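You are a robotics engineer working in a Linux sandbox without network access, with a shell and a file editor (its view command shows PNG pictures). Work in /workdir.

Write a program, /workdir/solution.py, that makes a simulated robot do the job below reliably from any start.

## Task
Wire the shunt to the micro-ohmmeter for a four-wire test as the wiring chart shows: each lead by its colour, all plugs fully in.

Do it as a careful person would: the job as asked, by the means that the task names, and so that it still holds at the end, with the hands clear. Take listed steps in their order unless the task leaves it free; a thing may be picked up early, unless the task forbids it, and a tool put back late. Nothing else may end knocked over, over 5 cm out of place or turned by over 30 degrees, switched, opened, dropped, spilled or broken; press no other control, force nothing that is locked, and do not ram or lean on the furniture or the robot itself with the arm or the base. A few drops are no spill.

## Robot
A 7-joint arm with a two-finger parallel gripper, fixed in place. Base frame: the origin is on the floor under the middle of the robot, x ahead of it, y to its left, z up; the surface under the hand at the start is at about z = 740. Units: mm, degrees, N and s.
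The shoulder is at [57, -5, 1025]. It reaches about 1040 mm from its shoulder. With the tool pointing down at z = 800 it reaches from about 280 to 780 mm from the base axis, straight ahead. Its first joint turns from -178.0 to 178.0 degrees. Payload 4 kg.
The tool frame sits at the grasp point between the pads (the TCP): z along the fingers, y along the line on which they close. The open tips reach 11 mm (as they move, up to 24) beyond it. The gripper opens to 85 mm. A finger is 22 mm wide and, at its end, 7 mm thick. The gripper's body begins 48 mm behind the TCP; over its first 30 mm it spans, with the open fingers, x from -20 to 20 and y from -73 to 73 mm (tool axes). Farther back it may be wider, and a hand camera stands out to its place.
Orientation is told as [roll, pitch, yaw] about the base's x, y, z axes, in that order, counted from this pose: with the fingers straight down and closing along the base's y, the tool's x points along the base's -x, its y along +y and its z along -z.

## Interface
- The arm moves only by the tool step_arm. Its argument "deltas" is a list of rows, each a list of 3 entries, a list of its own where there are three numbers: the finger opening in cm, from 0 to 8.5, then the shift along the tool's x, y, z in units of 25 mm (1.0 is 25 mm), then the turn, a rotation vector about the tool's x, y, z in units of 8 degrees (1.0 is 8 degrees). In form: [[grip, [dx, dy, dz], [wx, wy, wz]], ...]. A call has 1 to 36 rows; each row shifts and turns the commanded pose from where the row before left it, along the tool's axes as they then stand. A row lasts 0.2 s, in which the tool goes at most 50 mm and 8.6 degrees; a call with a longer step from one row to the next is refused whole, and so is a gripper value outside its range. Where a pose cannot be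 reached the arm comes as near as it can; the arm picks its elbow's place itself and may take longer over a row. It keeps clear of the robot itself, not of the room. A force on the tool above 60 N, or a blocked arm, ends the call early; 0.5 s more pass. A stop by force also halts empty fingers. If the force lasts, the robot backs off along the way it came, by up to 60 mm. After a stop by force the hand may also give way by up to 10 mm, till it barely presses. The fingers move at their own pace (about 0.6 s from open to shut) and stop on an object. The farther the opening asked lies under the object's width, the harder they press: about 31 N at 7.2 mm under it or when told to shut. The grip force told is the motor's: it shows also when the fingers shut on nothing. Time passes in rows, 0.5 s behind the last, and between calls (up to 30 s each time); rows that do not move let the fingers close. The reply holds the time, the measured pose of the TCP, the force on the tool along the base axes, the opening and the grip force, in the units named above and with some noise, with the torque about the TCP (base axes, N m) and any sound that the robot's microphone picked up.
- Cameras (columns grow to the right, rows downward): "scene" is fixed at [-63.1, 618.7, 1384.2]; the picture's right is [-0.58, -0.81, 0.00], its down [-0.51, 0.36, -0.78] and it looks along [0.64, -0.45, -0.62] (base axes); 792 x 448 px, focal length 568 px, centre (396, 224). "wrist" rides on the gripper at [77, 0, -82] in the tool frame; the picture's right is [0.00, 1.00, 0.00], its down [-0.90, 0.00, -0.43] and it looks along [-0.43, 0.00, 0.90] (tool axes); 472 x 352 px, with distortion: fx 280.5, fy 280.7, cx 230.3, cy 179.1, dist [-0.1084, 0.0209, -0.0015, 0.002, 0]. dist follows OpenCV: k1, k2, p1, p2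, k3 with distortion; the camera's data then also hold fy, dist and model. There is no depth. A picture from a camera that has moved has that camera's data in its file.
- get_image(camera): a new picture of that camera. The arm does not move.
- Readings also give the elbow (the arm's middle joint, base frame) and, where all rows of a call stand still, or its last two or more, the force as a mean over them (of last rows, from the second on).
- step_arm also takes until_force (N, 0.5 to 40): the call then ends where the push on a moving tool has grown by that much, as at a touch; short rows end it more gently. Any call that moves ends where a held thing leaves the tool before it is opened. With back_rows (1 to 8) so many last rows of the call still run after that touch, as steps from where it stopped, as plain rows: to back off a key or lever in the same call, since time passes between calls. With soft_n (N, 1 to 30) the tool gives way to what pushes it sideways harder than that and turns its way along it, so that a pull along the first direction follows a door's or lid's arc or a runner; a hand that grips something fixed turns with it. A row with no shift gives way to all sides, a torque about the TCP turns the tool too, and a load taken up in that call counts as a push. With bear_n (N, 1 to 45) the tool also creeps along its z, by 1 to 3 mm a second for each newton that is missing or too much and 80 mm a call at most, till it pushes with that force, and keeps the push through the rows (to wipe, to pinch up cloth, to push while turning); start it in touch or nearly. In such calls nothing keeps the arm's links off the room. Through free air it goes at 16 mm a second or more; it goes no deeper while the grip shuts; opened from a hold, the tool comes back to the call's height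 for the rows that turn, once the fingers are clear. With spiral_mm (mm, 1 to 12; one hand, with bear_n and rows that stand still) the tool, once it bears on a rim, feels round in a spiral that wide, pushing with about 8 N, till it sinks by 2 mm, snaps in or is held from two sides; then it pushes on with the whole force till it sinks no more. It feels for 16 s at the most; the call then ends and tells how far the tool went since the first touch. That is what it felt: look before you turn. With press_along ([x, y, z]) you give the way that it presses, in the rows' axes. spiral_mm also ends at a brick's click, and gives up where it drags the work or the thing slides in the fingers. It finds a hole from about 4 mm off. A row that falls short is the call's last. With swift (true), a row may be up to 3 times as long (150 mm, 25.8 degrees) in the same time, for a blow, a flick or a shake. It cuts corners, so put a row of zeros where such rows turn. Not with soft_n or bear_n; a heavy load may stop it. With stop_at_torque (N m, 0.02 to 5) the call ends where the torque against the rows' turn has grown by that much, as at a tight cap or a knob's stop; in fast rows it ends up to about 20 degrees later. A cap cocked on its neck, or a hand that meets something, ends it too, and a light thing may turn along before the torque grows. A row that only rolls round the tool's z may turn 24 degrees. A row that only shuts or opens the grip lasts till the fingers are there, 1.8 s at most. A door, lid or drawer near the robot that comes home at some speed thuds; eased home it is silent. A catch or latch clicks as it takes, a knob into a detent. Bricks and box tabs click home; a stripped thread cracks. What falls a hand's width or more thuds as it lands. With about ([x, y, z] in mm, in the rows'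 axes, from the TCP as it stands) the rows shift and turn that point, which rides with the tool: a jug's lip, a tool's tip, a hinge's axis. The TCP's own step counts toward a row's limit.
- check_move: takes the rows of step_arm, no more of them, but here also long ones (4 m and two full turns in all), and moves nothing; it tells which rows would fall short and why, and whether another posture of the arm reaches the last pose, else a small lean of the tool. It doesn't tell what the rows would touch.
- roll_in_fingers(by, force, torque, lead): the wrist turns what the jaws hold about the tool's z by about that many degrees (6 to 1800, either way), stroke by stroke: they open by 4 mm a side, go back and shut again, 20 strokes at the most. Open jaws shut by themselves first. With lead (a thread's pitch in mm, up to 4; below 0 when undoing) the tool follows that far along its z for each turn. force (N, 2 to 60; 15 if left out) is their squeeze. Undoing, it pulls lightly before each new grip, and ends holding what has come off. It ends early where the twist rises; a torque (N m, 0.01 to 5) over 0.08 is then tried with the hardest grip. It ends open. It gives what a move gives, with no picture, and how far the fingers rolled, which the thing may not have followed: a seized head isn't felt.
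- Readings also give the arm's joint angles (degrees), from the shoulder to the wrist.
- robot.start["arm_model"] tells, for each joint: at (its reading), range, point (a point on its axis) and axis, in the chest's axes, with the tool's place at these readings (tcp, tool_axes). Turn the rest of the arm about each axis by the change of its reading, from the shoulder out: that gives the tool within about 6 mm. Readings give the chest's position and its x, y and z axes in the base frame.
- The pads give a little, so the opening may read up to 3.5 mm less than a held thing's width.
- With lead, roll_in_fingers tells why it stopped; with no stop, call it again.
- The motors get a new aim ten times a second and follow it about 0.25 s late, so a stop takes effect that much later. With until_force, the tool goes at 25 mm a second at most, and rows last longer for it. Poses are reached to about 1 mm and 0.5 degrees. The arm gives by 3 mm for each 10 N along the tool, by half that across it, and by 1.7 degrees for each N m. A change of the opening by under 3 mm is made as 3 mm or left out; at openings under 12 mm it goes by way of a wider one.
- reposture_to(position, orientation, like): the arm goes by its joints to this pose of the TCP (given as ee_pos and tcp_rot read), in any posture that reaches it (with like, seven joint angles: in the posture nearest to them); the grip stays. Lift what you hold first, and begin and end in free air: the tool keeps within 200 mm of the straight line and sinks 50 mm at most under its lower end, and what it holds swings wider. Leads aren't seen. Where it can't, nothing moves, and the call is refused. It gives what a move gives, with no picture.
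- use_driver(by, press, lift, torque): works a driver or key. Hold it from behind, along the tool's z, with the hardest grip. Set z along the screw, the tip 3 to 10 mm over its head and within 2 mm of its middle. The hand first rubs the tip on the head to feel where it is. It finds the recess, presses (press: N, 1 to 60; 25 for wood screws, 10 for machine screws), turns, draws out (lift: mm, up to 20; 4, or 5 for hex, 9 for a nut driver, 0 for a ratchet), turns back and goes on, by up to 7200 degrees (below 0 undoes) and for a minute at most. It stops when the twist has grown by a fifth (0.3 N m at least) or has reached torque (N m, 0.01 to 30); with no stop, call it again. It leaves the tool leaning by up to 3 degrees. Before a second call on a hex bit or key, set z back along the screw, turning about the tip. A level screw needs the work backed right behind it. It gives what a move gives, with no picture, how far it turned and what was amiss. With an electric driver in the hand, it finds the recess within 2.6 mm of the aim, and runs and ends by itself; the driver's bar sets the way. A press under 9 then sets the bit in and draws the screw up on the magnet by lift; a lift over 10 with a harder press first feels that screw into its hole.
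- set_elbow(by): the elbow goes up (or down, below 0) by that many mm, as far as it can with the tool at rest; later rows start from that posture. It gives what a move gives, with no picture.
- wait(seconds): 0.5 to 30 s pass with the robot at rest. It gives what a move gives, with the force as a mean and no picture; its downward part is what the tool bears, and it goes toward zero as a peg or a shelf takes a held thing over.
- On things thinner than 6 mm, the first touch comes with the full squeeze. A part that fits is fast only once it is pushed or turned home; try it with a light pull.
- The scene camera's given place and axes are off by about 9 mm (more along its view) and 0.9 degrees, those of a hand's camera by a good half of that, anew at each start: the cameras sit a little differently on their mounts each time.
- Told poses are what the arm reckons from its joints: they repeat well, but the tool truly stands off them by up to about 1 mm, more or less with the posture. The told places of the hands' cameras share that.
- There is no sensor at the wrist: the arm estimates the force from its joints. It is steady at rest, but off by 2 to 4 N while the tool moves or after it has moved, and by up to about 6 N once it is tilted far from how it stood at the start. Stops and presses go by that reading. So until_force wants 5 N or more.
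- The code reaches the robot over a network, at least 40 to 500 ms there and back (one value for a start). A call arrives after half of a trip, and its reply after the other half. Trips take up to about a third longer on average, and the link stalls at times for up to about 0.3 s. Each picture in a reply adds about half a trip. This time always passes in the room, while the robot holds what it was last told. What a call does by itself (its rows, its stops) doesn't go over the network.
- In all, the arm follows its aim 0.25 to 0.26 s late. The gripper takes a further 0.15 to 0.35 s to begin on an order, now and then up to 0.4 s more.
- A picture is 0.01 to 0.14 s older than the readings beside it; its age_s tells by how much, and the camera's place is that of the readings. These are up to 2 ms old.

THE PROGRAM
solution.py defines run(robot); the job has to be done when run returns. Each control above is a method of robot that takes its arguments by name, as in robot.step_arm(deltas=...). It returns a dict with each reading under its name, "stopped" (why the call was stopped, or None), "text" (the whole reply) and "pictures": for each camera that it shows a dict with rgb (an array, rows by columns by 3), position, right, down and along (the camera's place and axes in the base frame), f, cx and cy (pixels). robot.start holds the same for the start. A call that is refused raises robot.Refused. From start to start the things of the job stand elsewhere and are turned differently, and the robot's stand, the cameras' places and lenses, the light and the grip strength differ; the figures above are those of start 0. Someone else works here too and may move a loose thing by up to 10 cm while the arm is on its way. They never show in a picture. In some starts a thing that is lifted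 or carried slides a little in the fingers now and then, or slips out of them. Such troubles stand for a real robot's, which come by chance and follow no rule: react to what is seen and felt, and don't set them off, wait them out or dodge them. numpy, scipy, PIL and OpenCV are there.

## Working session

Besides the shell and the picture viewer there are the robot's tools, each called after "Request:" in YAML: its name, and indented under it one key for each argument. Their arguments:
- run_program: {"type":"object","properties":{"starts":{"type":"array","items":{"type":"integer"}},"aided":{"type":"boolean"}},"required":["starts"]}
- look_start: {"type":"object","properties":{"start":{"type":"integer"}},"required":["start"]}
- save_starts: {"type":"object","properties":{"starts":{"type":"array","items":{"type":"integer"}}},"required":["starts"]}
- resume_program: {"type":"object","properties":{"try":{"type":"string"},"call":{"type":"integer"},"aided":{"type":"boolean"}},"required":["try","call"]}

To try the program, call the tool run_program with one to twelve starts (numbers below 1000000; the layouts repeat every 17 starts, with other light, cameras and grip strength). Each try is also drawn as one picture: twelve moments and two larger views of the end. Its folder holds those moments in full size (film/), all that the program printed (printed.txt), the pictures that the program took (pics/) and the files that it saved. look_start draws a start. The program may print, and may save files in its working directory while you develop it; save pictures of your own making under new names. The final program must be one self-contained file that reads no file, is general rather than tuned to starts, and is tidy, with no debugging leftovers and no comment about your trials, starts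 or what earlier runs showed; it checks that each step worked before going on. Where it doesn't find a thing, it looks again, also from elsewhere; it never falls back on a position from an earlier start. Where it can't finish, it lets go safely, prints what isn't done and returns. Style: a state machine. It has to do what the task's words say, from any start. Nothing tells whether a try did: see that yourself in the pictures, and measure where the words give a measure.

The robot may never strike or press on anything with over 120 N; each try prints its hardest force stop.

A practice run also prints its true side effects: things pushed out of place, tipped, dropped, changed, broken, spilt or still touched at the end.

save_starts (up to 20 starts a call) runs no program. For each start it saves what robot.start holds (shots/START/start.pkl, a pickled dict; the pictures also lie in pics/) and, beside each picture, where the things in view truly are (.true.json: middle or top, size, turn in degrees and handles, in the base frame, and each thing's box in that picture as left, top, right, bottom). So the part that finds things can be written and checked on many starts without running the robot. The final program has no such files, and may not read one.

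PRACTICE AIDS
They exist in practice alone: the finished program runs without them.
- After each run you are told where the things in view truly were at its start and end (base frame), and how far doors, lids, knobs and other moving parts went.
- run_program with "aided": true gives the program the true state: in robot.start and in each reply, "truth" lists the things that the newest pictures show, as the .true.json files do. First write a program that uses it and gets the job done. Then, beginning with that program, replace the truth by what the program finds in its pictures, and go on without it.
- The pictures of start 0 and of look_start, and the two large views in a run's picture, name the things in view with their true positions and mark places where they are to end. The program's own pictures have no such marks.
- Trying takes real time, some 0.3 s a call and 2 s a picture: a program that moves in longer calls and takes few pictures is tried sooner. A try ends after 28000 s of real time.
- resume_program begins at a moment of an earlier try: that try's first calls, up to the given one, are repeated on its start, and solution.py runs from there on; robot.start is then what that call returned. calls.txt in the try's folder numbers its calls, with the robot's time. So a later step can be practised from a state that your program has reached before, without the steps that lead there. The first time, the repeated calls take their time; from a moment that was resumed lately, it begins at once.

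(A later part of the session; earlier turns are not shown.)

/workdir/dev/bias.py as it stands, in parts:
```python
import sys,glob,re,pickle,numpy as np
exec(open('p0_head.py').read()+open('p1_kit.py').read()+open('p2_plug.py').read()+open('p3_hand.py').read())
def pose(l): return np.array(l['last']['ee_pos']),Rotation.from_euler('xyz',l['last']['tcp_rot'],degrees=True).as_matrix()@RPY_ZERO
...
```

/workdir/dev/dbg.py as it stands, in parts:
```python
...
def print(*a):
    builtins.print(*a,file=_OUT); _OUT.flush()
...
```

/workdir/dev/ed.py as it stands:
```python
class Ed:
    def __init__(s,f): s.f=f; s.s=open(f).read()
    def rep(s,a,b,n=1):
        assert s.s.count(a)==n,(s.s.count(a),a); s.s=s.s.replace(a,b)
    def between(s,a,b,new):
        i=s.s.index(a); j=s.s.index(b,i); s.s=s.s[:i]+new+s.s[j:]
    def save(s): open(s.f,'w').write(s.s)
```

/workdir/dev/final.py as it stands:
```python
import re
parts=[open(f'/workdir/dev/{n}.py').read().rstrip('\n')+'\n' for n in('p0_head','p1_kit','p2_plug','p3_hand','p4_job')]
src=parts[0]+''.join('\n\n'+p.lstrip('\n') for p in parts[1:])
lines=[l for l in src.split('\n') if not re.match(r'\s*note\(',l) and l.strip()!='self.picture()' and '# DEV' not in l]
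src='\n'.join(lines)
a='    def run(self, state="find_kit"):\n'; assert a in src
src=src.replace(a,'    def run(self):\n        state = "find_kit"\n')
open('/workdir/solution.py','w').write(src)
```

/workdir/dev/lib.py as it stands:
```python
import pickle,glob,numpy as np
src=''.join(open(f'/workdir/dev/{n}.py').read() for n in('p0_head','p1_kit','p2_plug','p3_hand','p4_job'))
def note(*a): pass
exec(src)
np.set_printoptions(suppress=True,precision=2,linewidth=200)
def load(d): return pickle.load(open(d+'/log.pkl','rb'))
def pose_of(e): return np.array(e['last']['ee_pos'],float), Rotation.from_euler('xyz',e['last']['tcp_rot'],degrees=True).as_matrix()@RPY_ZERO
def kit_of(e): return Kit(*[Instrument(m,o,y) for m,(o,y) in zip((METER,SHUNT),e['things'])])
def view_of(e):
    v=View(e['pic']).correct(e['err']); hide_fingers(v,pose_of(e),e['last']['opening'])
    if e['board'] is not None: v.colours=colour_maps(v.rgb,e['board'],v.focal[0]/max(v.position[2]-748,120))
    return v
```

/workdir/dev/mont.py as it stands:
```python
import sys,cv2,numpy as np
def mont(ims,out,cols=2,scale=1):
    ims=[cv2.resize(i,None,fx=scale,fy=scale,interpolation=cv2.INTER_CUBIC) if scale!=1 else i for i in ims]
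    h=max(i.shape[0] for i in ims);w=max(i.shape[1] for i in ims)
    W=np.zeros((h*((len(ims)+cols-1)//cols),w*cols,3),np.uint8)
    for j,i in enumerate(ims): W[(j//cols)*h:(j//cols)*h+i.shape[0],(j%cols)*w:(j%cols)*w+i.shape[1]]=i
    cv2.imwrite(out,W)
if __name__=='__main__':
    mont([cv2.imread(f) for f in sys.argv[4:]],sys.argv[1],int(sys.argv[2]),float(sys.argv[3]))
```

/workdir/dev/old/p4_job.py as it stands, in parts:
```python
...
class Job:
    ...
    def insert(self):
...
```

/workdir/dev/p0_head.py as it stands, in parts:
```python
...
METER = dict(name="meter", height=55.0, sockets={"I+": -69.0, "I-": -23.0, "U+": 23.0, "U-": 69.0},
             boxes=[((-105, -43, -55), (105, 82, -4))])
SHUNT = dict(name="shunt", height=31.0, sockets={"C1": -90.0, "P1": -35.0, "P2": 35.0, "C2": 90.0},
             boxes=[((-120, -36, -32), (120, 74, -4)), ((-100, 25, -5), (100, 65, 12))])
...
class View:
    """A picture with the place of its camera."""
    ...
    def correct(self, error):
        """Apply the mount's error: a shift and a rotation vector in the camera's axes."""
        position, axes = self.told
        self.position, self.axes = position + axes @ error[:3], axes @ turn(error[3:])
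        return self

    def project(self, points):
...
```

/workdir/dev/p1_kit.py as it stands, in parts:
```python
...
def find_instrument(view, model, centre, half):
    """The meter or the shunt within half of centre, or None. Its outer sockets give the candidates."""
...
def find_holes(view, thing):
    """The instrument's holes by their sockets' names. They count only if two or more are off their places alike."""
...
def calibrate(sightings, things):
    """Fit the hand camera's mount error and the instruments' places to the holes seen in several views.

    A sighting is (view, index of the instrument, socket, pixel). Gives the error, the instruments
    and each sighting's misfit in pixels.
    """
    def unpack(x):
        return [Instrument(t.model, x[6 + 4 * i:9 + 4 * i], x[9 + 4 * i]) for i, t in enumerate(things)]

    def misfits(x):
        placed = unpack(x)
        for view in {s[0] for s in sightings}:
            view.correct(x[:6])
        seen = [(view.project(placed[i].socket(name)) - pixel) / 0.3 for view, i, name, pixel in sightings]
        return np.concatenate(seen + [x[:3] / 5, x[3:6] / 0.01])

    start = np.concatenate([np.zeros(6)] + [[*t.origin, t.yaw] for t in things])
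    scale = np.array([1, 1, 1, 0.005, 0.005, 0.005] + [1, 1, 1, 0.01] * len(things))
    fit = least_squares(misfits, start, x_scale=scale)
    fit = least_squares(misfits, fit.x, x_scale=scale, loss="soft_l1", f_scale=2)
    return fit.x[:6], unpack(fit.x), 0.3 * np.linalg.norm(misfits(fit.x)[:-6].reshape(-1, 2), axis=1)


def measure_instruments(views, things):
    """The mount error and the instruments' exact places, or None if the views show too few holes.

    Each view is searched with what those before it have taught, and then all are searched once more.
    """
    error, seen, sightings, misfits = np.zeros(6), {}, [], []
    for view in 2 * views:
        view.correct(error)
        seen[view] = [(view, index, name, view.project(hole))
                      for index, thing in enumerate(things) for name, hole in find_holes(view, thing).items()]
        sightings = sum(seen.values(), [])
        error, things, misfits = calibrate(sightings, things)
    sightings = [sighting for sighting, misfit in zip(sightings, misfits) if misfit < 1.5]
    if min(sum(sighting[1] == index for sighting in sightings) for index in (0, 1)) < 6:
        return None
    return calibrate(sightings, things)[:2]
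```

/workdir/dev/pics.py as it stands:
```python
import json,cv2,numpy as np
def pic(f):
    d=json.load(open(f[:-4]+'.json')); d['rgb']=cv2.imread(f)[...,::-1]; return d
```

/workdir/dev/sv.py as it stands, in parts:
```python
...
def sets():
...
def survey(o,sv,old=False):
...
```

```bash
cd /workdir/dev; python3 - <<'E'
from ed import Ed
e=Ed('p1_kit.py')
e.rep('''    Each view is searched with what those before it have taught, and then all are searched once more.
''','''    Each view is searched with what those before it have taught, the least turned ones first; then all once more.
''')
e.rep("    for view in 2 * views:\n","    for view in 2 * sorted(views, key=lambda v: -v.axes[:, 0] @ things[0].axes[:, 0]):\n")
e.save()
E
(OMP_NUM_THREADS=1 OPENBLAS_NUM_THREADS=1 python3 sv.py > sv.txt 2>&1; paste -d';' - - - < sv.txt)
```

```text
0 vs old 0.15 | few 0.0 0.0 few;1 BASE few;2 vs old 0.01 | 0.0 0.0 0.0 0.0
3 BASE few;4 BASE few;5 vs old 0.01 | few few few few
6 vs old 0.01 | 0.0 0.0 0.0 0.0;7 BASE few;8 BASE few
9 vs old 0.01 | 0.0 0.0 few 0.0;10 vs old 0.25 | 0.0 0.0 0.0 0.0;11 vs old 0.01 | 0.0 0.0 0.0 0.0
12 vs old 0.02 | few 0.0 0.0 0.0;13 BASE few;14 BASE few
15 vs old 0.02 | 0.0 0.0 0.0 0.0;20 vs old 0.02 | 0.0 0.0 0.0 0.0;22 BASE few
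24 vs old 0.01 | 0.0 0.0 0.0 0.0;25 vs old 0.01 | 0.0 few 0.0 0.0;32 BASE few
33 BASE few;35 vs old 0.01 | 0.0 0.0 0.0 few;36 vs old 0.01 | 0.0 0.0 0.0 0.0
38 BASE few;39 BASE few;42 vs old 0.02 | few 0.0 few few
43 BASE few;44 BASE few;50 BASE few
100 BASE few;101 vs old 0.01 | 0.0 0.0 few few;102 vs old 0.01 | 0.1 few 0.0 0.0
103 BASE few;104 vs old 0.02 | 0.0 0.0 few few;105 BASE few
106 BASE few;107 BASE few;108 BASE few
109 vs old 0.01 | 0.0 0.0 0.0 few;110 vs old 0.03 | 0.0 0.0 0.0 0.0;111 vs old 0.04 | 0.0 0.0 0.0 few
112 BASE few;113 BASE few;114 vs old 0.0 | 0.0 few 0.0 0.0
115 BASE few;116 BASE few;117 BASE few
118 BASE few;119 BASE few;120 vs old 0.02 | 0.0 0.0 0.0 0.0
121 vs old 0.39 | 0.0 few 0.0 0.0;;
```

```bash
cd /workdir; python3 - <<'E'
import sys; sys.path.insert(0,'/workdir/dev')
import cv2,glob
from mont import mont
print(sorted(f.split('/')[-1] for f in glob.glob('/workdir/runs/025_start117/film/*')))
E
cat runs/025_start117/printed.txt | tail -5; for d in runs/025_*; do echo -n "$d $(ls $d/pics/*wrist.png | wc -l) ; "; done
```

```text
['00_0s.png', '01_35s.png', '02_62s.png', '03_100s.png', '04_149s.png', '05_209s.png', '06_260s.png', '07_370s.png', '08_519s.png', '09_682s.png', '10_759s.png', '11_858s.png']
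All eight plugs are in.
runs/025_start110 57 ; runs/025_start111 56 ; runs/025_start112 57 ; runs/025_start113 57 ; runs/025_start114 58 ; runs/025_start115 56 ; runs/025_start116 57 ; runs/025_start117 73 ; runs/025_start118 23 ; runs/025_start119 56 ; runs/025_start120 56 ; runs/025_start121 56 ; 
```

View /workdir/runs/025_start117/film.png

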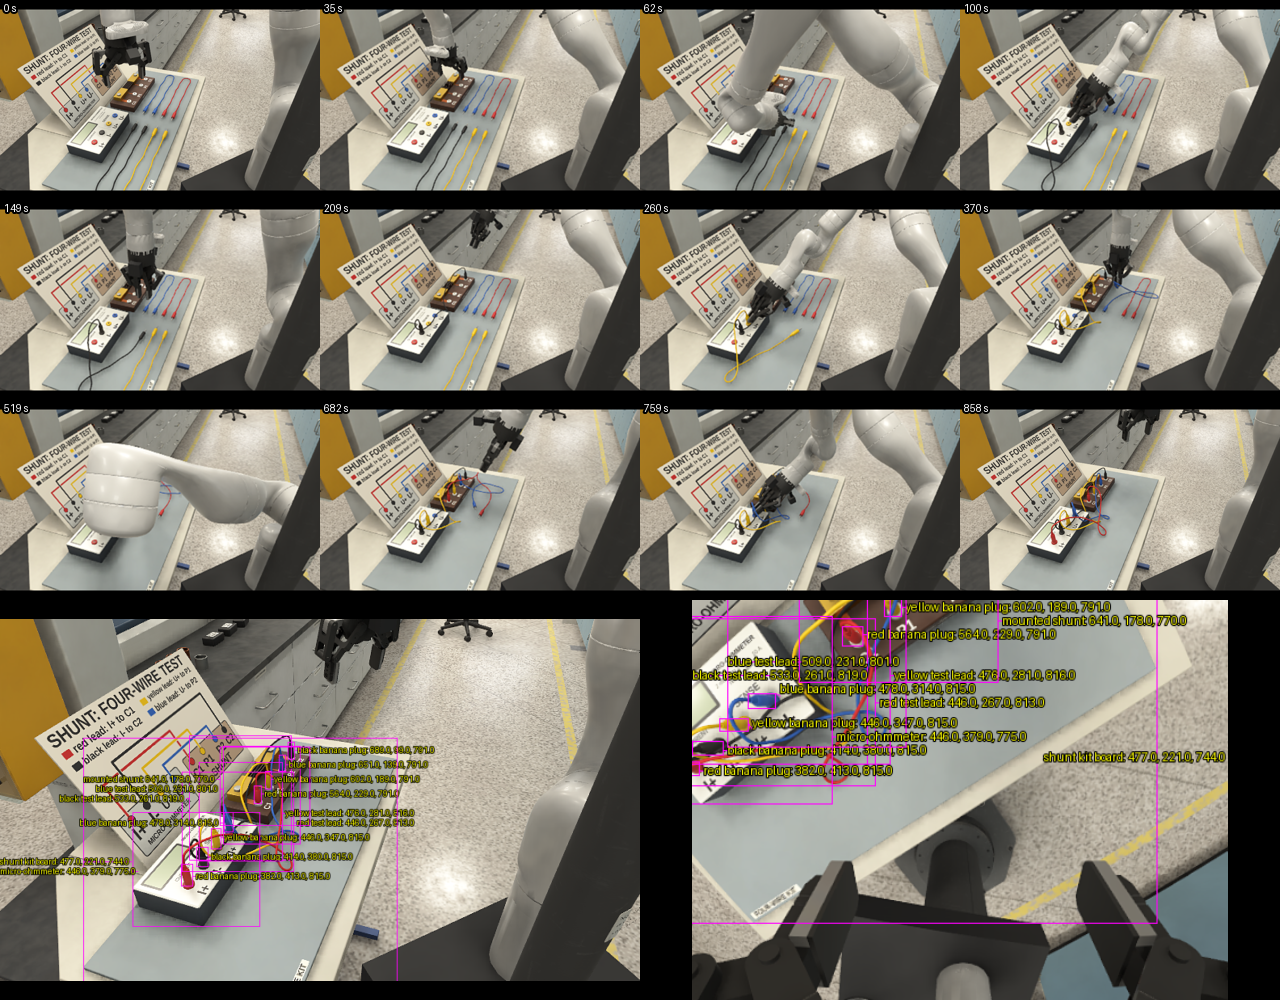

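```bash
cd /workdir/dev; cat > sv4.py <<'E'
from sv import *
SS=sets()
for s in ('1','100','119'):
    o,sv,ov=SS[s]; r=survey(o,sv,True); V=[View(p) for p in sv]
    v=View(o); things=[find_instrument(v,m,v.position+v.axes[:,2]*380,450) for m in (METER,SHUNT)]
    print(s,[t.origin-u.origin for t,u in zip(things,r[1].things)])
    error,seen=np.zeros(6),{}
    for view in sorted(V, key=lambda v: -v.axes[:, 0] @ things[0].axes[:, 0]):
        view.correct(error); seen[view]=[(view,i,n,view.project(h)) for i,t in enumerate(things) for n,h in find_holes(view,t).items()]
        error,things,mis=calibrate(sum(seen.values(),[]),things); print('  ',V.index(view),[x[2] for x in seen[view]],error[:3],[(t.origin-u.origin,round(float(t.yaw-u.yaw),2)) for t,u in zip(things,r[1].things)])
E
OMP_NUM_THREADS=1 python3 sv4.py
```

```text
1 [array([ 0.96, -6.17,  0.22]), array([-2.36,  0.17, -0.  ])]
   4 ['C1', 'P1', 'P2', 'C2'] [ 0. -0. -0.] [(array([ 11007.19,   2344.5 , -10506.81]), 101.35), (array([ 2.04, -3.85, -5.31]), 0.0)]
   0 [] [-0.  0. -0.] [(array([-23239.12,    985.4 ,  39004.36]), 255.96), (array([ 2.04, -3.85, -5.31]), 0.0)]
   3 ['C1', 'P1', 'P2', 'C2'] [-5.35 -2.99 -3.17] [(array([143162.33, -47983.41,  55372.89]), 91.8), (array([-0.07,  1.67, -1.5 ]), 0.0)]
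   5 ['C1', 'P1', 'P2', 'C2'] [-3.9  -1.6  -5.15] [(array([8095794.59,  -18756.86, -297327.68]), -1683.47), (array([-0.16, -0.03,  0.25]), -0.01)]
   1 [] [-3.9  -1.6  -5.15] [(array([-1.65e+08,  8.21e+07, -3.95e+07]), -128438.05), (array([-0.16, -0.03,  0.25]), -0.01)]
   6 ['C1', 'P1'] [-4.35 -1.48 -5.1 ] [(array([-3.21e+09, -4.20e+08,  2.63e+08]), -3240411.02), (array([-0.1 , -0.  ,  0.19]), 0.0)]
   2 ['C1', 'P1'] [-4.39 -1.51 -5.01] [(array([-5.02e+10,  3.34e+09,  1.06e+10]), -28501570.02), (array([-0.06, -0.04,  0.11]), -0.0)]
100 [array([-0.5 ,  1.63, -0.22]), array([-2.01,  3.19,  0.47])]
   4 ['C1', 'P1', 'P2', 'C2'] [ 0.  0. -0.] [(array([-28787.92,  -4132.24, -13370.64]), 13.11), (array([-2.02, -1.81,  0.57]), -0.01)]
   0 [] [-0. -0.  0.] [(array([-209721.25,   62757.24,  281646.64]), -3904.18), (array([-2.02, -1.81,  0.57]), -0.01)]
   3 ['C1', 'P1', 'P2', 'C2'] [ 1.05 -3.76  0.66] [(array([-8205584.76,  -268039.4 ,   604796.39]), -1030.59), (array([0.58, 0.11, 0.61]), -0.01)]
   5 ['C1', 'P1', 'P2', 'C2'] [ 1.66 -3.19  0.82] [(array([-7.54e+08,  3.93e+08, -1.64e+07]), 172170.89), (array([-0.16, -0.15,  0.28]), -0.01)]
   1 [] [ 1.66 -3.19  0.82] [(array([-2.41e+09, -2.45e+10, -6.10e+09]), -38264404.96), (array([-0.16, -0.15,  0.28]), -0.01)]
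   6 [] [ 1.66 -3.19  0.82] [(array([ 6.17e+11, -3.53e+11,  9.44e+09]), 166545642.38), (array([-0.16, -0.15,  0.28]), -0.01)]
   2 ['C1', 'P1'] [ 1.11 -3.21  0.78] [(array([ 4.17e+12,  8.69e+11, -1.80e+11]), 6465919326.95), (array([-0.12, -0.01,  0.28]), -0.0)]
119 [array([2.21, 3.95, 0.25]), array([-2.18,  8.5 ,  0.77])]
   4 ['C1', 'P1', 'P2', 'C2'] [ 0.  0. -0.] [(array([ 4637.37,    98.4 , -2675.61]), -1.98), (array([ 0.93, -0.28, -0.97]), -0.0)]
   0 [] [-0. -0.  0.] [(array([-31830.33,  19551.99,  32588.8 ]), -165.56), (array([ 0.93, -0.28, -0.97]), -0.0)]
   3 ['C1', 'P2', 'C2'] [-0.97  0.03 -0.6 ] [(array([ 395384.21, -285598.45,  459755.02]), -3118.73), (array([ 0.14,  0.33, -0.41]), -0.0)]
   1 [] [-0.97  0.03 -0.6 ] [(array([4102807.93, -913748.2 , -166466.16]), -12694.18), (array([ 0.14,  0.33, -0.41]), -0.0)]
   5 ['C1', 'P1', 'P2', 'C2'] [-0.92  0.05 -1.  ] [(array([-15062258.46, -16306028.77,  22679140.75]), -359018.86), (array([-0.18, -0.15, -0.18]), -0.0)]
   2 ['C1', 'P1'] [-0.6   0.12 -1.53] [(array([-1.19e+08, -8.67e+07,  2.43e+08]), 401404.16), (array([-0.4 , -0.08,  0.23]), -0.01)]
   6 ['C1', 'P1', 'C2'] [-1.58 -0.72 -1.42] [(array([ 1.33e+09,  1.17e+09, -2.17e+09]), -10204819.78), (array([-0.28, -0.07,  0.29]), -0.0)]
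```

```bash
cd /workdir/dev; python3 - <<'E'
from ed import Ed
e=Ed('p1_kit.py')
e.rep("return np.concatenate(seen + [x[:3] / 5, x[3:6] / 0.01])","return np.concatenate(seen + [(x - start) / doubt])")
e.rep('''    fit = least_squares(misfits, start, x_scale=scale)
''','''    doubt = np.array([5, 5, 5, 0.01, 0.01, 0.01] + [30, 30, 30, 0.2] * len(things))
    fit = least_squares(misfits, start, x_scale=scale)
''')
e.rep("misfits(fit.x)[:-6].reshape","misfits(fit.x)[:-len(start)].reshape")
e.save()
E
(OMP_NUM_THREADS=1 OPENBLAS_NUM_THREADS=1 python3 sv.py > sv.txt 2>&1; paste -d';' - - - < sv.txt)
```

```text
0 vs old 0.1 | 0.0 0.0 0.0 0.0;1 vs old 0.03 | 0.0 0.0 0.0 0.0;2 vs old 0.01 | 0.0 0.0 0.0 0.0
3 vs old 0.02 | 0.0 0.0 0.0 0.0;4 vs old 0.01 | 0.0 0.0 0.0 0.0;5 vs old 0.01 | 0.0 0.0 0.0 0.0
6 vs old 0.02 | 0.0 0.0 0.0 0.0;7 vs old 0.02 | 0.0 0.0 0.0 0.0;8 vs old 0.0 | 0.0 0.0 0.0 0.0
9 vs old 0.01 | 0.0 0.0 0.0 0.0;10 vs old 0.25 | 0.0 0.0 0.0 0.0;11 vs old 0.02 | 0.0 0.0 0.0 0.0
12 vs old 0.01 | 0.0 0.0 0.0 0.0;13 vs old 0.17 | 0.0 0.0 0.0 0.0;14 vs old 0.23 | 0.0 0.0 0.0 0.0
15 vs old 0.02 | 0.0 0.0 0.0 0.0;20 vs old 0.01 | 0.0 0.0 0.0 0.0;22 vs old 0.02 | 0.0 0.0 0.0 0.1
24 vs old 0.01 | 0.0 0.0 0.0 0.0;25 vs old 0.01 | 0.0 0.0 0.0 0.0;32 vs old 0.01 | 0.0 0.0 0.0 0.0
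33 vs old 0.01 | 0.0 0.0 0.0 0.0;35 vs old 0.01 | 0.0 0.0 0.0 0.0;36 vs old 0.01 | 0.0 0.0 0.0 0.0
38 vs old 0.01 | 0.0 0.0 0.2 0.2;39 vs old 0.01 | 0.0 0.0 0.0 0.0;42 vs old 0.02 | 0.0 0.0 0.0 0.0
43 vs old 0.01 | 0.0 0.0 0.0 0.0;44 vs old 0.01 | 0.0 0.0 0.0 0.0;50 vs old 0.02 | 0.0 0.0 0.0 0.0
100 vs old 0.1 | 0.1 0.0 0.0 0.0;101 vs old 0.01 | 0.0 0.0 0.0 0.0;102 vs old 0.01 | 0.0 0.0 0.0 0.0
103 vs old 0.01 | 0.0 0.0 0.0 0.0;104 vs old 0.02 | 0.0 0.0 0.0 0.0;105 vs old 0.05 | 0.0 0.0 0.0 0.0
106 vs old 0.01 | 0.0 0.0 0.0 0.0;107 vs old 0.03 | 0.0 0.0 0.0 0.0;108 vs old 0.07 | 0.0 0.0 0.0 0.0
109 vs old 0.01 | 0.0 0.0 0.0 0.0;110 vs old 0.02 | 0.0 0.0 0.0 0.0;111 vs old 0.04 | 0.0 0.0 0.0 0.0
112 vs old 0.01 | 0.0 0.0 0.0 0.0;113 vs old 0.01 | 0.0 0.0 0.0 0.0;114 vs old 0.01 | 0.0 0.0 0.0 0.0
115 vs old 0.02 | 0.0 0.0 0.0 0.0;116 vs old 0.01 | 0.0 0.0 0.0 0.0;117 vs old 0.01 | 0.0 0.0 0.0 0.0
118 vs old 0.27 | 0.0 0.0 0.0 0.0;119 vs old 0.01 | 0.0 0.0 0.0 0.0;120 vs old 0.01 | 0.0 0.0 0.0 0.0
121 vs old 0.38 | 0.0 0.0 0.0 0.0;;
```

```bash
cd /workdir/dev; python3 final.py; cd ..; python3 -m py_compile solution.py; awk 'length>120{print FILENAME": "FNR": "length}' solution.py; grep -n "note(\|DEV\|truth\|pickle\|[^.]open(" solution.py; diff dev/old/solution_final_v1.py solution.py; cp solution.py dev/old/solution_final_v2.py
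```

```text
207a208
>     Unlike the loop of a printed letter, it lies in a plain face.
209c210
<     step, pad = 0.25, 16
---
>     step, pad = 0.25, 28
222c223,225
<     least, rise = np.min(rises, 0), np.mean(rises, 0)
---
>     face = (radius > 4.5) & (radius < 7)
>     mean, square = (cv2.filter2D(light ** power, -1, face / face.sum()) for power in (1, 2))
>     least, rise = np.min(rises, 0) * (square - mean ** 2 < 12 ** 2), np.mean(rises, 0)
231a235,243
> def find_holes(view, thing):
>     """The instrument's holes by their sockets' names. They count only if two or more are off their places alike."""
>     holes = {name: find_hole(view, thing.socket(name), 22) for name in thing.model["sockets"]}
>     offsets = {name: hole - thing.socket(name) for name, hole in holes.items() if hole is not None}
>     groups = [[name for name in offsets if np.linalg.norm(offsets[name] - one) < 4] for one in offsets.values()]
>     group = max(groups, key=len, default=[])
>     return {name: holes[name] for name in group if len(group) > 1}
> 
> 
252c264
<         return np.concatenate(seen + [x[:3] / 5, x[3:6] / 0.01])
---
>         return np.concatenate(seen + [(x - start) / doubt])
255a268
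>     doubt = np.array([5, 5, 5, 0.01, 0.01, 0.01] + [30, 30, 30, 0.2] * len(things))
258c271,289
<     return fit.x[:6], unpack(fit.x), 0.3 * np.linalg.norm(misfits(fit.x)[:-6].reshape(-1, 2), axis=1)
---
>     return fit.x[:6], unpack(fit.x), 0.3 * np.linalg.norm(misfits(fit.x)[:-len(start)].reshape(-1, 2), axis=1)
> 
> 
> def measure_instruments(views, things):
>     """The mount error and the instruments' exact places, or None if the views show too few holes.
> 
>     Each view is searched with what those before it have taught, the least turned ones first; then all once more.
>     """
>     error, seen, sightings, misfits = np.zeros(6), {}, [], []
>     for view in 2 * sorted(views, key=lambda v: -v.axes[:, 0] @ things[0].axes[:, 0]):
>         view.correct(error)
>         seen[view] = [(view, index, name, view.project(hole))
>                       for index, thing in enumerate(things) for name, hole in find_holes(view, thing).items()]
>         sightings = sum(seen.values(), [])
>         error, things, misfits = calibrate(sightings, things)
>     sightings = [sighting for sighting, misfit in zip(sightings, misfits) if misfit < 1.5]
>     if min(sum(sighting[1] == index for sighting in sightings) for index in (0, 1)) < 6:
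>         return None
>     return calibrate(sightings, things)[:2]
937c968
<         self.kit = None
---
>         self.kit, self.mount_error = None, np.zeros(6)
958,960c989,990
<         kit, sightings, misfits = self.kit, [], []
<         right, back, things = kit.right, kit.back, kit.things
<         meter, shunt = (thing.origin for thing in things)
---
>         right, back, views = self.kit.right, self.kit.back, []
>         meter, shunt = (thing.origin for thing in self.kit.things)
965,977c995,1000
<         for shot in shots:
<             if not self.arm.can_follow([camera_pose(*shot)]):
<                 continue
<             self.arm.go(camera_pose(*shot))
<             view = self.picture()
<             for index, thing in enumerate(things):
<                 for name in thing.model["sockets"]:
<                     hole = find_hole(view, thing.socket(name), 12)
<                     if hole is not None:
<                         sightings.append((view, index, name, view.project(hole)))
<             self.mount_error, things, misfits = calibrate(sightings, things)
<         sightings = [sighting for sighting, misfit in zip(sightings, misfits) if misfit < 1.5]
<         if min(sum(sighting[1] == index for sighting in sightings) for index in (0, 1)) < 6:
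---
>         for pose in [camera_pose(*shot) for shot in shots]:
>             if self.arm.can_follow([pose]):
>                 self.arm.go(pose)
>                 views.append(self.picture())
>         measured = measure_instruments(views, self.kit.things)
>         if measured is None:
979c1002
<         self.mount_error, things, misfits = calibrate(sightings, things)
---
>         self.mount_error, things = measured
```

Request:
run_program:
  starts: [118,122,123,124,125,126,127,128,129,130,131,132]

```text
start 118: the program ran to its end; ended at 616 s after 354 calls; force stops 0; side effects: none; picture: runs/026_start118/film.png
truly, at the start (base frame, mm): red test lead middle [606.0, 18.0, 750.0]; red banana plug middle [473.0, 117.0, 754.0], turned 47.0 degrees; red banana plug middle [501.0, 146.0, 754.0], turned -134.0 degrees; black test lead middle [349.0, 374.0, 750.0]; black banana plug middle [454.0, 246.0, 754.0], turned -134.0 degrees; black banana plug middle [482.0, 275.0, 754.0], turned 47.0 degrees; yellow test lead middle [294.0, 316.0, 750.0]; yellow banana plug middle [399.0, 188.0, 754.0], turned -139.0 degrees; yellow banana plug middle [426.0, 217.0, 754.0], turned -134.0 degrees; blue test lead middle [661.0, 76.0, 750.0]; blue banana plug middle [529.0, 175.0, 754.0], turned -134.0 degrees; blue banana plug middle [556.0, 204.0, 754.0], turned -134.0 degrees; micro-ohmmeter middle [485.0, 400.0, 775.0], turned -44.0 degrees; shunt kit board middle [522.0, 243.0, 744.0], turned -44.0 degrees
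truly, at the end (base frame, mm): red test lead middle [492.0, 288.0, 813.0]; red banana plug middle [609.0, 254.0, 791.0], turned -1.0 degrees; red banana plug middle [420.0, 431.0, 815.0], turned -57.0 degrees; black test lead middle [578.0, 282.0, 818.0]; black banana plug middle [453.0, 399.0, 815.0], turned -90.0 degrees; black banana plug middle [739.0, 130.0, 791.0], turned -88.0 degrees; yellow test lead middle [521.0, 302.0, 817.0]; yellow banana plug middle [486.0, 367.0, 815.0], turned -86.0 degrees; yellow banana plug middle [649.0, 216.0, 791.0], turned -78.0 degrees; blue test lead middle [586.0, 245.0, 816.0]; blue banana plug middle [700.0, 168.0, 790.0], turned 19.0 degrees; blue banana plug middle [520.0, 336.0, 815.0], turned 12.0 degrees; shunt kit board middle [522.0, 243.0, 744.0], turned -44.0 degrees; micro-ohmmeter middle [486.0, 400.0, 775.0], turned -44.0 degrees; mounted shunt middle [688.0, 207.0, 770.0], turned -44.0 degrees
All eight plugs are in.

start 122: the program ran to its end; ended at 587 s after 326 calls; force stops 0; side effects: none; picture: runs/026_start122/film.png
truly, at the start (base frame, mm): red test lead middle [584.0, 88.0, 750.0]; red banana plug middle [456.0, 194.0, 754.0], turned 44.0 degrees; red banana plug middle [485.0, 221.0, 754.0], turned -137.0 degrees; black test lead middle [345.0, 456.0, 750.0]; black banana plug middle [443.0, 324.0, 754.0], turned -137.0 degrees; black banana plug middle [472.0, 351.0, 754.0], turned 44.0 degrees; yellow test lead middle [287.0, 401.0, 750.0]; yellow banana plug middle [385.0, 269.0, 754.0], turned -142.0 degrees; yellow banana plug middle [414.0, 296.0, 754.0], turned -137.0 degrees; blue test lead middle [642.0, 144.0, 750.0]; blue banana plug middle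 [514.0, 249.0, 754.0], turned -137.0 degrees; blue banana plug middle [543.0, 276.0, 754.0], turned -137.0 degrees; shunt kit board middle [511.0, 317.0, 744.0], turned -46.0 degrees; micro-ohmmeter middle [482.0, 476.0, 775.0], turned -46.0 degrees
truly, at the end (base frame, mm): red test lead middle [480.0, 365.0, 823.0]; red banana plug middle [599.0, 324.0, 791.0], turned -3.0 degrees; red banana plug middle [419.0, 510.0, 815.0], turned 37.0 degrees; black test lead middle [565.0, 353.0, 818.0]; black banana plug middle [450.0, 477.0, 815.0], turned -93.0 degrees; black banana plug middle [723.0, 194.0, 791.0], turned -88.0 degrees; yellow test lead middle [493.0, 384.0, 813.0]; yellow banana plug middle [482.0, 443.0, 815.0], turned -90.0 degrees; yellow banana plug middle [637.0, 285.0, 791.0], turned -81.0 degrees; blue test lead middle [625.0, 270.0, 814.0]; blue banana plug middle [685.0, 234.0, 791.0], turned 8.0 degrees; blue banana plug middle [513.0, 410.0, 814.0], turned 21.0 degrees; shunt kit board middle [512.0, 317.0, 744.0], turned -46.0 degrees; mounted shunt middle [675.0, 273.0, 770.0], turned -46.0 degrees
All eight plugs are in.

start 123: the program ran to its end; ended at 665 s after 336 calls; force stops 0; side effects: none; picture: runs/026_start123/film.png
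truly, at the start (base frame, mm): red test lead middle [605.0, 166.0, 750.0]; red banana plug middle [475.0, 268.0, 754.0], turned 45.0 degrees; red banana plug middle [503.0, 296.0, 754.0], turned -135.0 degrees; black test lead middle [356.0, 527.0, 750.0]; black banana plug middle [458.0, 397.0, 754.0], turned -135.0 degrees; black banana plug middle [487.0, 426.0, 754.0], turned 45.0 degrees; yellow test lead middle [300.0, 471.0, 750.0]; yellow banana plug middle [402.0, 341.0, 754.0], turned -135.0 degrees; yellow banana plug middle [430.0, 369.0, 754.0], turned -135.0 degrees; blue test lead middle [662.0, 223.0, 750.0]; blue banana plug middle [531.0, 324.0, 754.0], turned -135.0 degrees; blue banana plug middle [560.0, 353.0, 754.0], turned -135.0 degrees
truly, at the end (base frame, mm): red test lead middle [499.0, 445.0, 819.0]; red banana plug middle [614.0, 402.0, 791.0], turned -1.0 degrees; red banana plug middle [428.0, 583.0, 815.0], turned 38.0 degrees; black test lead middle [581.0, 433.0, 818.0]; black banana plug middle [461.0, 551.0, 814.0], turned -86.0 degrees; black banana plug middle [741.0, 275.0, 791.0], turned -87.0 degrees; yellow test lead middle [527.0, 450.0, 816.0]; yellow banana plug middle [493.0, 518.0, 815.0], turned -87.0 degrees; yellow banana plug middle [652.0, 363.0, 790.0], turned -82.0 degrees; blue test lead middle [640.0, 348.0, 815.0]; blue banana plug middle [702.0, 314.0, 791.0], turned 7.0 degrees; blue banana plug middle [526.0, 485.0, 815.0], turned 17.0 degrees; shunt kit board middle [527.0, 393.0, 744.0], turned -45.0 degrees; micro-ohmmeter middle [493.0, 551.0, 775.0], turned -45.0 degrees
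All eight plugs are in.

start 124: the program ran to its end; ended at 641 s after 384 calls; force stops 1, the hardest at 60 N; side effects: none; picture: runs/026_start124/film.png
truly, at the start (base frame, mm): red test lead middle [534.0, 149.0, 750.0]; red banana plug middle [406.0, 253.0, 754.0], turned 44.0 degrees; red banana plug middle [435.0, 281.0, 754.0], turned -137.0 degrees; black test lead middle [293.0, 515.0, 750.0]; black banana plug middle [392.0, 383.0, 754.0], turned -136.0 degrees; black banana plug middle [421.0, 411.0, 754.0], turned 44.0 degrees; yellow test lead middle [236.0, 460.0, 750.0]; yellow banana plug middle [335.0, 328.0, 754.0], turned -141.0 degrees; yellow banana plug middle [364.0, 355.0, 754.0], turned -137.0 degrees; blue test lead middle [592.0, 204.0, 750.0]; blue banana plug middle [464.0, 309.0, 754.0], turned -136.0 degrees; blue banana plug middle [493.0, 337.0, 754.0], turned -137.0 degrees; mounted shunt middle [624.0, 333.0, 770.0], turned -46.0 degrees; shunt kit board middle [461.0, 377.0, 744.0], turned -46.0 degrees; micro-ohmmeter middle [431.0, 536.0, 775.0], turned -46.0 degrees; wiring chart middle [661.0, 556.0, 873.0], turned -45.0 degrees
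truly, at the end (base frame, mm): red test lead middle [432.0, 428.0, 817.0]; red banana plug middle [548.0, 384.0, 791.0], turned -5.0 degrees; red banana plug middle [367.0, 569.0, 815.0], turned 28.0 degrees; black test lead middle [519.0, 416.0, 818.0]; black banana plug middle [398.0, 536.0, 814.0], turned -80.0 degrees; black banana plug middle [673.0, 255.0, 791.0], turned -89.0 degrees; yellow test lead middle [459.0, 439.0, 815.0]; yellow banana plug middle [430.0, 503.0, 814.0], turned -81.0 degrees; yellow banana plug middle [586.0, 345.0, 791.0], turned -81.0 degrees; blue test lead middle [566.0, 334.0, 815.0]; blue banana plug middle [635.0, 294.0, 791.0], turned 0.0 degrees; blue banana plug middle [462.0, 470.0, 815.0], turned 18.0 degrees; shunt kit board middle [461.0, 377.0, 744.0], turned -46.0 degrees; mounted shunt middle [625.0, 333.0, 770.0], turned -46.0 degrees; micro-ohmmeter middle [431.0, 536.0, 775.0], turned -46.0 degrees
All eight plugs are in.

start 125: the program ran to its end; ended at 690 s after 321 calls; force stops 0; side effects: none; picture: runs/026_start125/film.png
truly, at the start (base frame, mm): red test lead middle [517.0, 89.0, 750.0]; red banana plug middle [385.0, 190.0, 754.0], turned 46.0 degrees; red banana plug middle [414.0, 218.0, 754.0], turned -135.0 degrees; black test lead middle [264.0, 448.0, 750.0]; black banana plug middle [368.0, 319.0, 754.0], turned -135.0 degrees; black banana plug middle [396.0, 348.0, 754.0], turned 46.0 degrees; yellow test lead middle [209.0, 391.0, 750.0]; yellow banana plug middle [312.0, 262.0, 754.0], turned -139.0 degrees; yellow banana plug middle [340.0, 290.0, 754.0], turned -135.0 degrees; blue test lead middle [573.0, 146.0, 750.0]; blue banana plug middle [441.0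, 247.0, 754.0], turned -135.0 degrees; blue banana plug middle [469.0, 276.0, 754.0], turned -135.0 degrees; shunt kit board middle [436.0, 315.0, 744.0], turned -44.0 degrees; mounted shunt middle [601.0, 277.0, 770.0], turned -44.0 degrees
truly, at the end (base frame, mm): red test lead middle [407.0, 365.0, 817.0]; red banana plug middle [523.0, 325.0, 791.0], turned 1.0 degrees; red banana plug middle [336.0, 504.0, 815.0], turned 40.0 degrees; black test lead middle [491.0, 356.0, 818.0]; black banana plug middle [369.0, 472.0, 815.0], turned -82.0 degrees; black banana plug middle [652.0, 200.0, 791.0], turned -83.0 degrees; yellow test lead middle [434.0, 375.0, 816.0]; yellow banana plug middle [402.0, 440.0, 815.0], turned -84.0 degrees; yellow banana plug middle [563.0, 287.0, 791.0], turned -78.0 degrees; blue test lead middle [549.0, 273.0, 815.0]; blue banana plug middle [613.0, 238.0, 791.0], turned 11.0 degrees; blue banana plug middle [435.0, 408.0, 815.0], turned 16.0 degrees; shunt kit board middle [436.0, 315.0, 744.0], turned -44.0 degrees; mounted shunt middle [602.0, 277.0, 770.0], turned -44.0 degrees; micro-ohmmeter middle [401.0, 473.0, 775.0], turned -44.0 degrees
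All eight plugs are in.

start 126: the program ran to its end; ended at 650 s after 332 calls; force stops 0; side effects: none; picture: runs/026_start126/film.png
truly, at the start (base frame, mm): red test lead middle [534.0, 166.0, 750.0]; red banana plug middle [404.0, 268.0, 754.0], turned 45.0 degrees; red banana plug middle [432.0, 296.0, 754.0], turned -135.0 degrees; black test lead middle [286.0, 527.0, 750.0]; black banana plug middle [388.0, 397.0, 754.0], turned -135.0 degrees; black banana plug middle [416.0, 426.0, 754.0], turned 45.0 degrees; yellow test lead middle [229.0, 471.0, 750.0]; yellow banana plug middle [331.0, 341.0, 754.0], turned -135.0 degrees; yellow banana plug middle [359.0, 369.0, 754.0], turned -135.0 degrees; blue test lead middle [591.0, 222.0, 750.0]; blue banana plug middle [461.0, 324.0, 754.0], turned -135.0 degrees; blue banana plug middle [489.0, 353.0, 754.0], turned -135.0 degrees; shunt kit board middle [456.0, 393.0, 744.0], turned -45.0 degrees; micro-ohmmeter middle [423.0, 550.0, 775.0], turned -45.0 degrees; mounted shunt middle [621.0, 352.0, 770.0], turned -45.0 degrees
truly, at the end (base frame, mm): red test lead middle [433.0, 449.0, 819.0]; red banana plug middle [543.0, 402.0, 791.0], turned -8.0 degrees; red banana plug middle [358.0, 583.0, 815.0], turned 28.0 degrees; black test lead middle [509.0, 430.0, 818.0]; black banana plug middle [390.0, 551.0, 815.0], turned -91.0 degrees; black banana plug middle [670.0, 275.0, 791.0], turned -80.0 degrees; yellow test lead middle [431.0, 469.0, 813.0]; yellow banana plug middle [423.0, 518.0, 815.0], turned -78.0 degrees; yellow banana plug middle [582.0, 363.0, 791.0], turned -61.0 degrees; blue test lead middle [568.0, 349.0, 814.0]; blue banana plug middle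 [631.0, 314.0, 791.0], turned 4.0 degrees; blue banana plug middle [455.0, 485.0, 815.0], turned 19.0 degrees; shunt kit board middle [456.0, 393.0, 744.0], turned -45.0 degrees; mounted shunt middle [621.0, 353.0, 770.0], turned -45.0 degrees; micro-ohmmeter middle [423.0, 551.0, 775.0], turned -45.0 degrees
All eight plugs are in.

start 127: the program ran to its end; ended at 556 s after 336 calls; force stops 0; side effects: none; picture: runs/026_start127/film.png
truly, at the start (base frame, mm): red test lead middle [588.0, 154.0, 750.0]; red banana plug middle [460.0, 258.0, 754.0], turned 44.0 degrees; red banana plug middle [489.0, 286.0, 754.0], turned -136.0 degrees; black test lead middle [347.0, 520.0, 750.0]; black banana plug middle [446.0, 388.0, 754.0], turned -136.0 degrees; black banana plug middle [475.0, 415.0, 754.0], turned 44.0 degrees; yellow test lead middle [289.0, 464.0, 750.0]; yellow banana plug middle [389.0, 332.0, 754.0], turned -141.0 degrees; yellow banana plug middle [417.0, 360.0, 754.0], turned -137.0 degrees; blue test lead middle [646.0, 209.0, 750.0]; blue banana plug middle [518.0, 313.0, 754.0], turned -136.0 degrees; blue banana plug middle [547.0, 341.0, 754.0], turned -137.0 degrees; shunt kit board middle [514.0, 382.0, 744.0], turned -46.0 degrees; mounted shunt middle [678.0, 338.0, 770.0], turned -46.0 degrees
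truly, at the end (base frame, mm): red test lead middle [487.0, 436.0, 819.0]; red banana plug middle [601.0, 390.0, 791.0], turned -1.0 degrees; red banana plug middle [420.0, 574.0, 815.0], turned 39.0 degrees; black test lead middle [570.0, 419.0, 818.0]; black banana plug middle [452.0, 541.0, 815.0], turned -89.0 degrees; black banana plug middle [725.0, 260.0, 791.0], turned -85.0 degrees; yellow test lead middle [515.0, 439.0, 816.0]; yellow banana plug middle [483.0, 508.0, 815.0], turned -86.0 degrees; yellow banana plug middle [639.0, 350.0, 791.0], turned -82.0 degrees; blue test lead middle [627.0, 334.0, 814.0]; blue banana plug middle [688.0, 299.0, 791.0], turned 5.0 degrees; blue banana plug middle [515.0, 475.0, 815.0], turned 17.0 degrees; shunt kit board middle [514.0, 382.0, 744.0], turned -46.0 degrees; mounted shunt middle [678.0, 338.0, 770.0], turned -46.0 degrees
All eight plugs are in.

start 128: the program ran to its end; ended at 857 s after 448 calls; force stops 0; side effects: none; picture: runs/026_start128/film.png
truly, at the start (base frame, mm): red test lead middle [584.0, 95.0, 750.0]; red banana plug middle [455.0, 198.0, 754.0], turned 45.0 degrees; red banana plug middle [484.0, 226.0, 754.0], turned -136.0 degrees; black test lead middle [339.0, 458.0, 750.0]; black banana plug middle [440.0, 327.0, 754.0], turned -136.0 degrees; black banana plug middle [468.0, 356.0, 754.0], turned 45.0 degrees; yellow test lead middle [282.0, 402.0, 750.0]; yellow banana plug middle [383.0, 271.0, 754.0], turned -141.0 degrees; yellow banana plug middle [411.0, 299.0, 754.0], turned -136.0 degrees; blue test lead middle [642.0, 151.0, 750.0]; blue banana plug middle [512.0, 254.0, 754.0], turned -136.0 degrees; blue banana plug middle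 [541.0, 282.0, 754.0], turned -136.0 degrees; micro-ohmmeter middle [476.0, 480.0, 775.0], turned -45.0 degrees; shunt kit board middle [508.0, 322.0, 744.0], turned -45.0 degrees
truly, at the end (base frame, mm): red test lead middle [498.0, 360.0, 817.0]; red banana plug middle [595.0, 331.0, 791.0], turned -2.0 degrees; red banana plug middle [411.0, 513.0, 815.0], turned 27.0 degrees; black test lead middle [563.0, 364.0, 813.0]; black banana plug middle [444.0, 481.0, 815.0], turned -86.0 degrees; black banana plug middle [721.0, 203.0, 791.0], turned -85.0 degrees; yellow test lead middle [508.0, 381.0, 817.0]; yellow banana plug middle [476.0, 448.0, 815.0], turned -85.0 degrees; yellow banana plug middle [634.0, 292.0, 790.0], turned -79.0 degrees; blue test lead middle [555.0, 306.0, 815.0]; blue banana plug middle [508.0, 415.0, 815.0], turned 110.0 degrees; blue banana plug middle [683.0, 242.0, 791.0], turned 15.0 degrees; shunt kit board middle [508.0, 322.0, 744.0], turned -45.0 degrees; micro-ohmmeter middle [476.0, 480.0, 775.0], turned -45.0 degrees; mounted shunt middle [673.0, 281.0, 770.0], turned -45.0 degrees
push: the pin isn't in P2
All eight plugs are in.

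start 129: the program ran to its end; ended at 588 s after 335 calls; force stops 0; side effects: none; picture: runs/026_start129/film.png
truly, at the start (base frame, mm): red test lead middle [529.0, 90.0, 750.0]; red banana plug middle [400.0, 193.0, 754.0], turned 45.0 degrees; red banana plug middle [429.0, 221.0, 754.0], turned -136.0 degrees; black test lead middle [285.0, 454.0, 750.0]; black banana plug middle [385.0, 322.0, 754.0], turned -136.0 degrees; black banana plug middle [414.0, 350.0, 754.0], turned 45.0 degrees; yellow test lead middle [228.0, 398.0, 750.0]; yellow banana plug middle [328.0, 267.0, 754.0], turned -141.0 degrees; yellow banana plug middle [357.0, 294.0, 754.0], turned -136.0 degrees; blue test lead middle [587.0, 146.0, 750.0]; blue banana plug middle [457.0, 249.0, 754.0], turned -136.0 degrees; blue banana plug middle [486.0, 277.0, 754.0], turned -136.0 degrees; shunt kit board middle [453.0, 317.0, 744.0], turned -46.0 degrees; mounted shunt middle [618.0, 275.0, 770.0], turned -46.0 degrees; micro-ohmmeter middle [422.0, 475.0, 775.0], turned -46.0 degrees
truly, at the end (base frame, mm): red test lead middle [432.0, 375.0, 821.0]; red banana plug middle [541.0, 326.0, 791.0], turned 3.0 degrees; red banana plug middle [357.0, 508.0, 815.0], turned 42.0 degrees; black test lead middle [508.0, 353.0, 818.0]; black banana plug middle [390.0, 476.0, 815.0], turned -82.0 degrees; black banana plug middle [667.0, 197.0, 791.0], turned -80.0 degrees; yellow test lead middle [430.0, 390.0, 814.0]; yellow banana plug middle [422.0, 443.0, 815.0], turned -88.0 degrees; yellow banana plug middle [579.0, 286.0, 791.0], turned -79.0 degrees; blue test lead middle [569.0, 271.0, 813.0]; blue banana plug middle [628.0, 236.0, 791.0],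 turned 13.0 degrees; blue banana plug middle [454.0, 410.0, 814.0], turned 20.0 degrees; shunt kit board middle [454.0, 317.0, 744.0], turned -46.0 degrees; mounted shunt middle [618.0, 275.0, 770.0], turned -46.0 degrees
All eight plugs are in.

start 130: the program ran to its end; ended at 687 s after 363 calls; force stops 0; side effects: none; picture: runs/026_start130/film.png
truly, at the start (base frame, mm): red test lead middle [608.0, 82.0, 750.0]; red banana plug middle [475.0, 180.0, 754.0], turned 47.0 degrees; red banana plug middle [502.0, 209.0, 754.0], turned -134.0 degrees; black test lead middle [349.0, 436.0, 750.0]; black banana plug middle [454.0, 309.0, 754.0], turned -133.0 degrees; black banana plug middle [482.0, 338.0, 754.0], turned 47.0 degrees; yellow test lead middle [294.0, 378.0, 750.0]; yellow banana plug middle [400.0, 251.0, 754.0], turned -138.0 degrees; yellow banana plug middle [427.0, 280.0, 754.0], turned -134.0 degrees; blue test lead middle [663.0, 141.0, 750.0]; blue banana plug middle [530.0, 239.0, 754.0], turned -134.0 degrees; blue banana plug middle [557.0, 268.0, 754.0], turned -134.0 degrees
truly, at the end (base frame, mm): red test lead middle [493.0, 357.0, 818.0]; red banana plug middle [610.0, 319.0, 791.0], turned 3.0 degrees; red banana plug middle [419.0, 494.0, 815.0], turned 39.0 degrees; black test lead middle [577.0, 349.0, 819.0]; black banana plug middle [453.0, 462.0, 814.0], turned -80.0 degrees; black banana plug middle [741.0, 196.0, 791.0], turned -77.0 degrees; yellow test lead middle [521.0, 365.0, 816.0]; yellow banana plug middle [486.0, 431.0, 815.0], turned -84.0 degrees; yellow banana plug middle [650.0, 281.0, 791.0], turned -77.0 degrees; blue test lead middle [631.0, 268.0, 816.0];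 blue banana plug middle [701.0, 233.0, 791.0], turned 3.0 degrees; blue banana plug middle [520.0, 399.0, 815.0], turned 22.0 degrees; shunt kit board middle [523.0, 307.0, 744.0], turned -43.0 degrees; mounted shunt middle [689.0, 272.0, 770.0], turned -43.0 degrees
All eight plugs are in.

start 131: the program ran to its end; ended at 598 s after 335 calls; force stops 0; side effects: none; picture: runs/026_start131/film.png
truly, at the start (base frame, mm): red test lead middle [557.0, 127.0, 750.0]; red banana plug middle [428.0, 231.0, 754.0], turned 44.0 degrees; red banana plug middle [457.0, 259.0, 754.0], turned -136.0 degrees; black test lead middle [314.0, 492.0, 750.0]; black banana plug middle [414.0, 361.0, 754.0], turned -136.0 degrees; black banana plug middle [443.0, 388.0, 754.0], turned 45.0 degrees; yellow test lead middle [257.0, 437.0, 750.0]; yellow banana plug middle [357.0, 305.0, 754.0], turned -141.0 degrees; yellow banana plug middle [385.0, 333.0, 754.0], turned -137.0 degrees; blue test lead middle [615.0, 183.0, 750.0]; blue banana plug middle [486.0, 287.0, 754.0], turned -136.0 degrees; blue banana plug middle [515.0, 314.0, 754.0], turned -136.0 degrees; shunt kit board middle [482.0, 355.0, 744.0], turned -46.0 degrees; micro-ohmmeter middle [452.0, 513.0, 775.0], turned -46.0 degrees; mounted shunt middle [646.0, 312.0, 770.0], turned -46.0 degrees
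truly, at the end (base frame, mm): red test lead middle [462.0, 411.0, 820.0]; red banana plug middle [569.0, 363.0, 791.0], turned 2.0 degrees; red banana plug middle [388.0, 547.0, 815.0], turned 39.0 degrees; black test lead middle [537.0, 391.0, 818.0]; black banana plug middle [419.0, 514.0, 815.0], turned -83.0 degrees; black banana plug middle [694.0, 234.0, 791.0], turned -80.0 degrees; yellow test lead middle [460.0, 428.0, 814.0]; yellow banana plug middle [451.0, 481.0, 815.0], turned -92.0 degrees; yellow banana plug middle [608.0, 323.0, 791.0], turned -80.0 degrees; blue test lead middle [594.0, 310.0, 815.0]; blue banana plug middle [656.0, 273.0, 791.0], turned 3.0 degrees; blue banana plug middle [483.0, 448.0, 815.0], turned 20.0 degrees; shunt kit board middle [482.0, 355.0, 744.0], turned -46.0 degrees; mounted shunt middle [646.0, 312.0, 770.0], turned -46.0 degrees; micro-ohmmeter middle [452.0, 513.0, 775.0], turned -46.0 degrees
All eight plugs are in.

start 132: the program ran to its end; ended at 633 s after 343 calls; force stops 0; side effects: none; picture: runs/026_start132/film.png
truly, at the start (base frame, mm): red test lead middle [494.0, 40.0, 750.0]; red banana plug middle [364.0, 142.0, 754.0], turned 45.0 degrees; red banana plug middle [393.0, 171.0, 754.0], turned -136.0 degrees; black test lead middle [248.0, 403.0, 750.0]; black banana plug middle [349.0, 272.0, 754.0], turned -136.0 degrees; black banana plug middle [377.0, 300.0, 754.0], turned 45.0 degrees; yellow test lead middle [191.0, 347.0, 750.0]; yellow banana plug middle [292.0, 216.0, 754.0], turned -140.0 degrees; yellow banana plug middle [320.0, 244.0, 754.0], turned -136.0 degrees; blue test lead middle [551.0, 96.0, 750.0]; blue banana plug middle [421.0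, 199.0, 754.0], turned -136.0 degrees; blue banana plug middle [450.0, 227.0, 754.0], turned -136.0 degrees; micro-ohmmeter middle [385.0, 425.0, 775.0], turned -45.0 degrees; shunt kit board middle [417.0, 267.0, 744.0], turned -45.0 degrees; wiring chart middle [621.0, 457.0, 873.0], turned -45.0 degrees; mounted shunt middle [581.0, 226.0, 770.0], turned -45.0 degrees
truly, at the end (base frame, mm): red test lead middle [391.0, 321.0, 819.0]; red banana plug middle [504.0, 276.0, 791.0], turned -1.0 degrees; red banana plug middle [320.0, 458.0, 815.0], turned 35.0 degrees; black test lead middle [472.0, 308.0, 818.0]; black banana plug middle [352.0, 426.0, 814.0], turned -88.0 degrees; black banana plug middle [630.0, 148.0, 791.0], turned -85.0 degrees; yellow test lead middle [419.0, 326.0, 816.0]; yellow banana plug middle [385.0, 393.0, 815.0], turned -88.0 degrees; yellow banana plug middle [543.0, 237.0, 791.0], turned -80.0 degrees; blue test lead middle [532.0, 222.0, 814.0]; blue banana plug middle [592.0, 187.0, 791.0], turned 12.0 degrees; blue banana plug middle [417.0, 360.0, 815.0], turned 19.0 degrees; mounted shunt middle [581.0, 226.0, 770.0], turned -45.0 degrees; shunt kit board middle [417.0, 267.0, 744.0], turned -45.0 degrees; micro-ohmmeter middle [385.0, 425.0, 775.0], turned -45.0 degrees
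All eight plugs are in.
```

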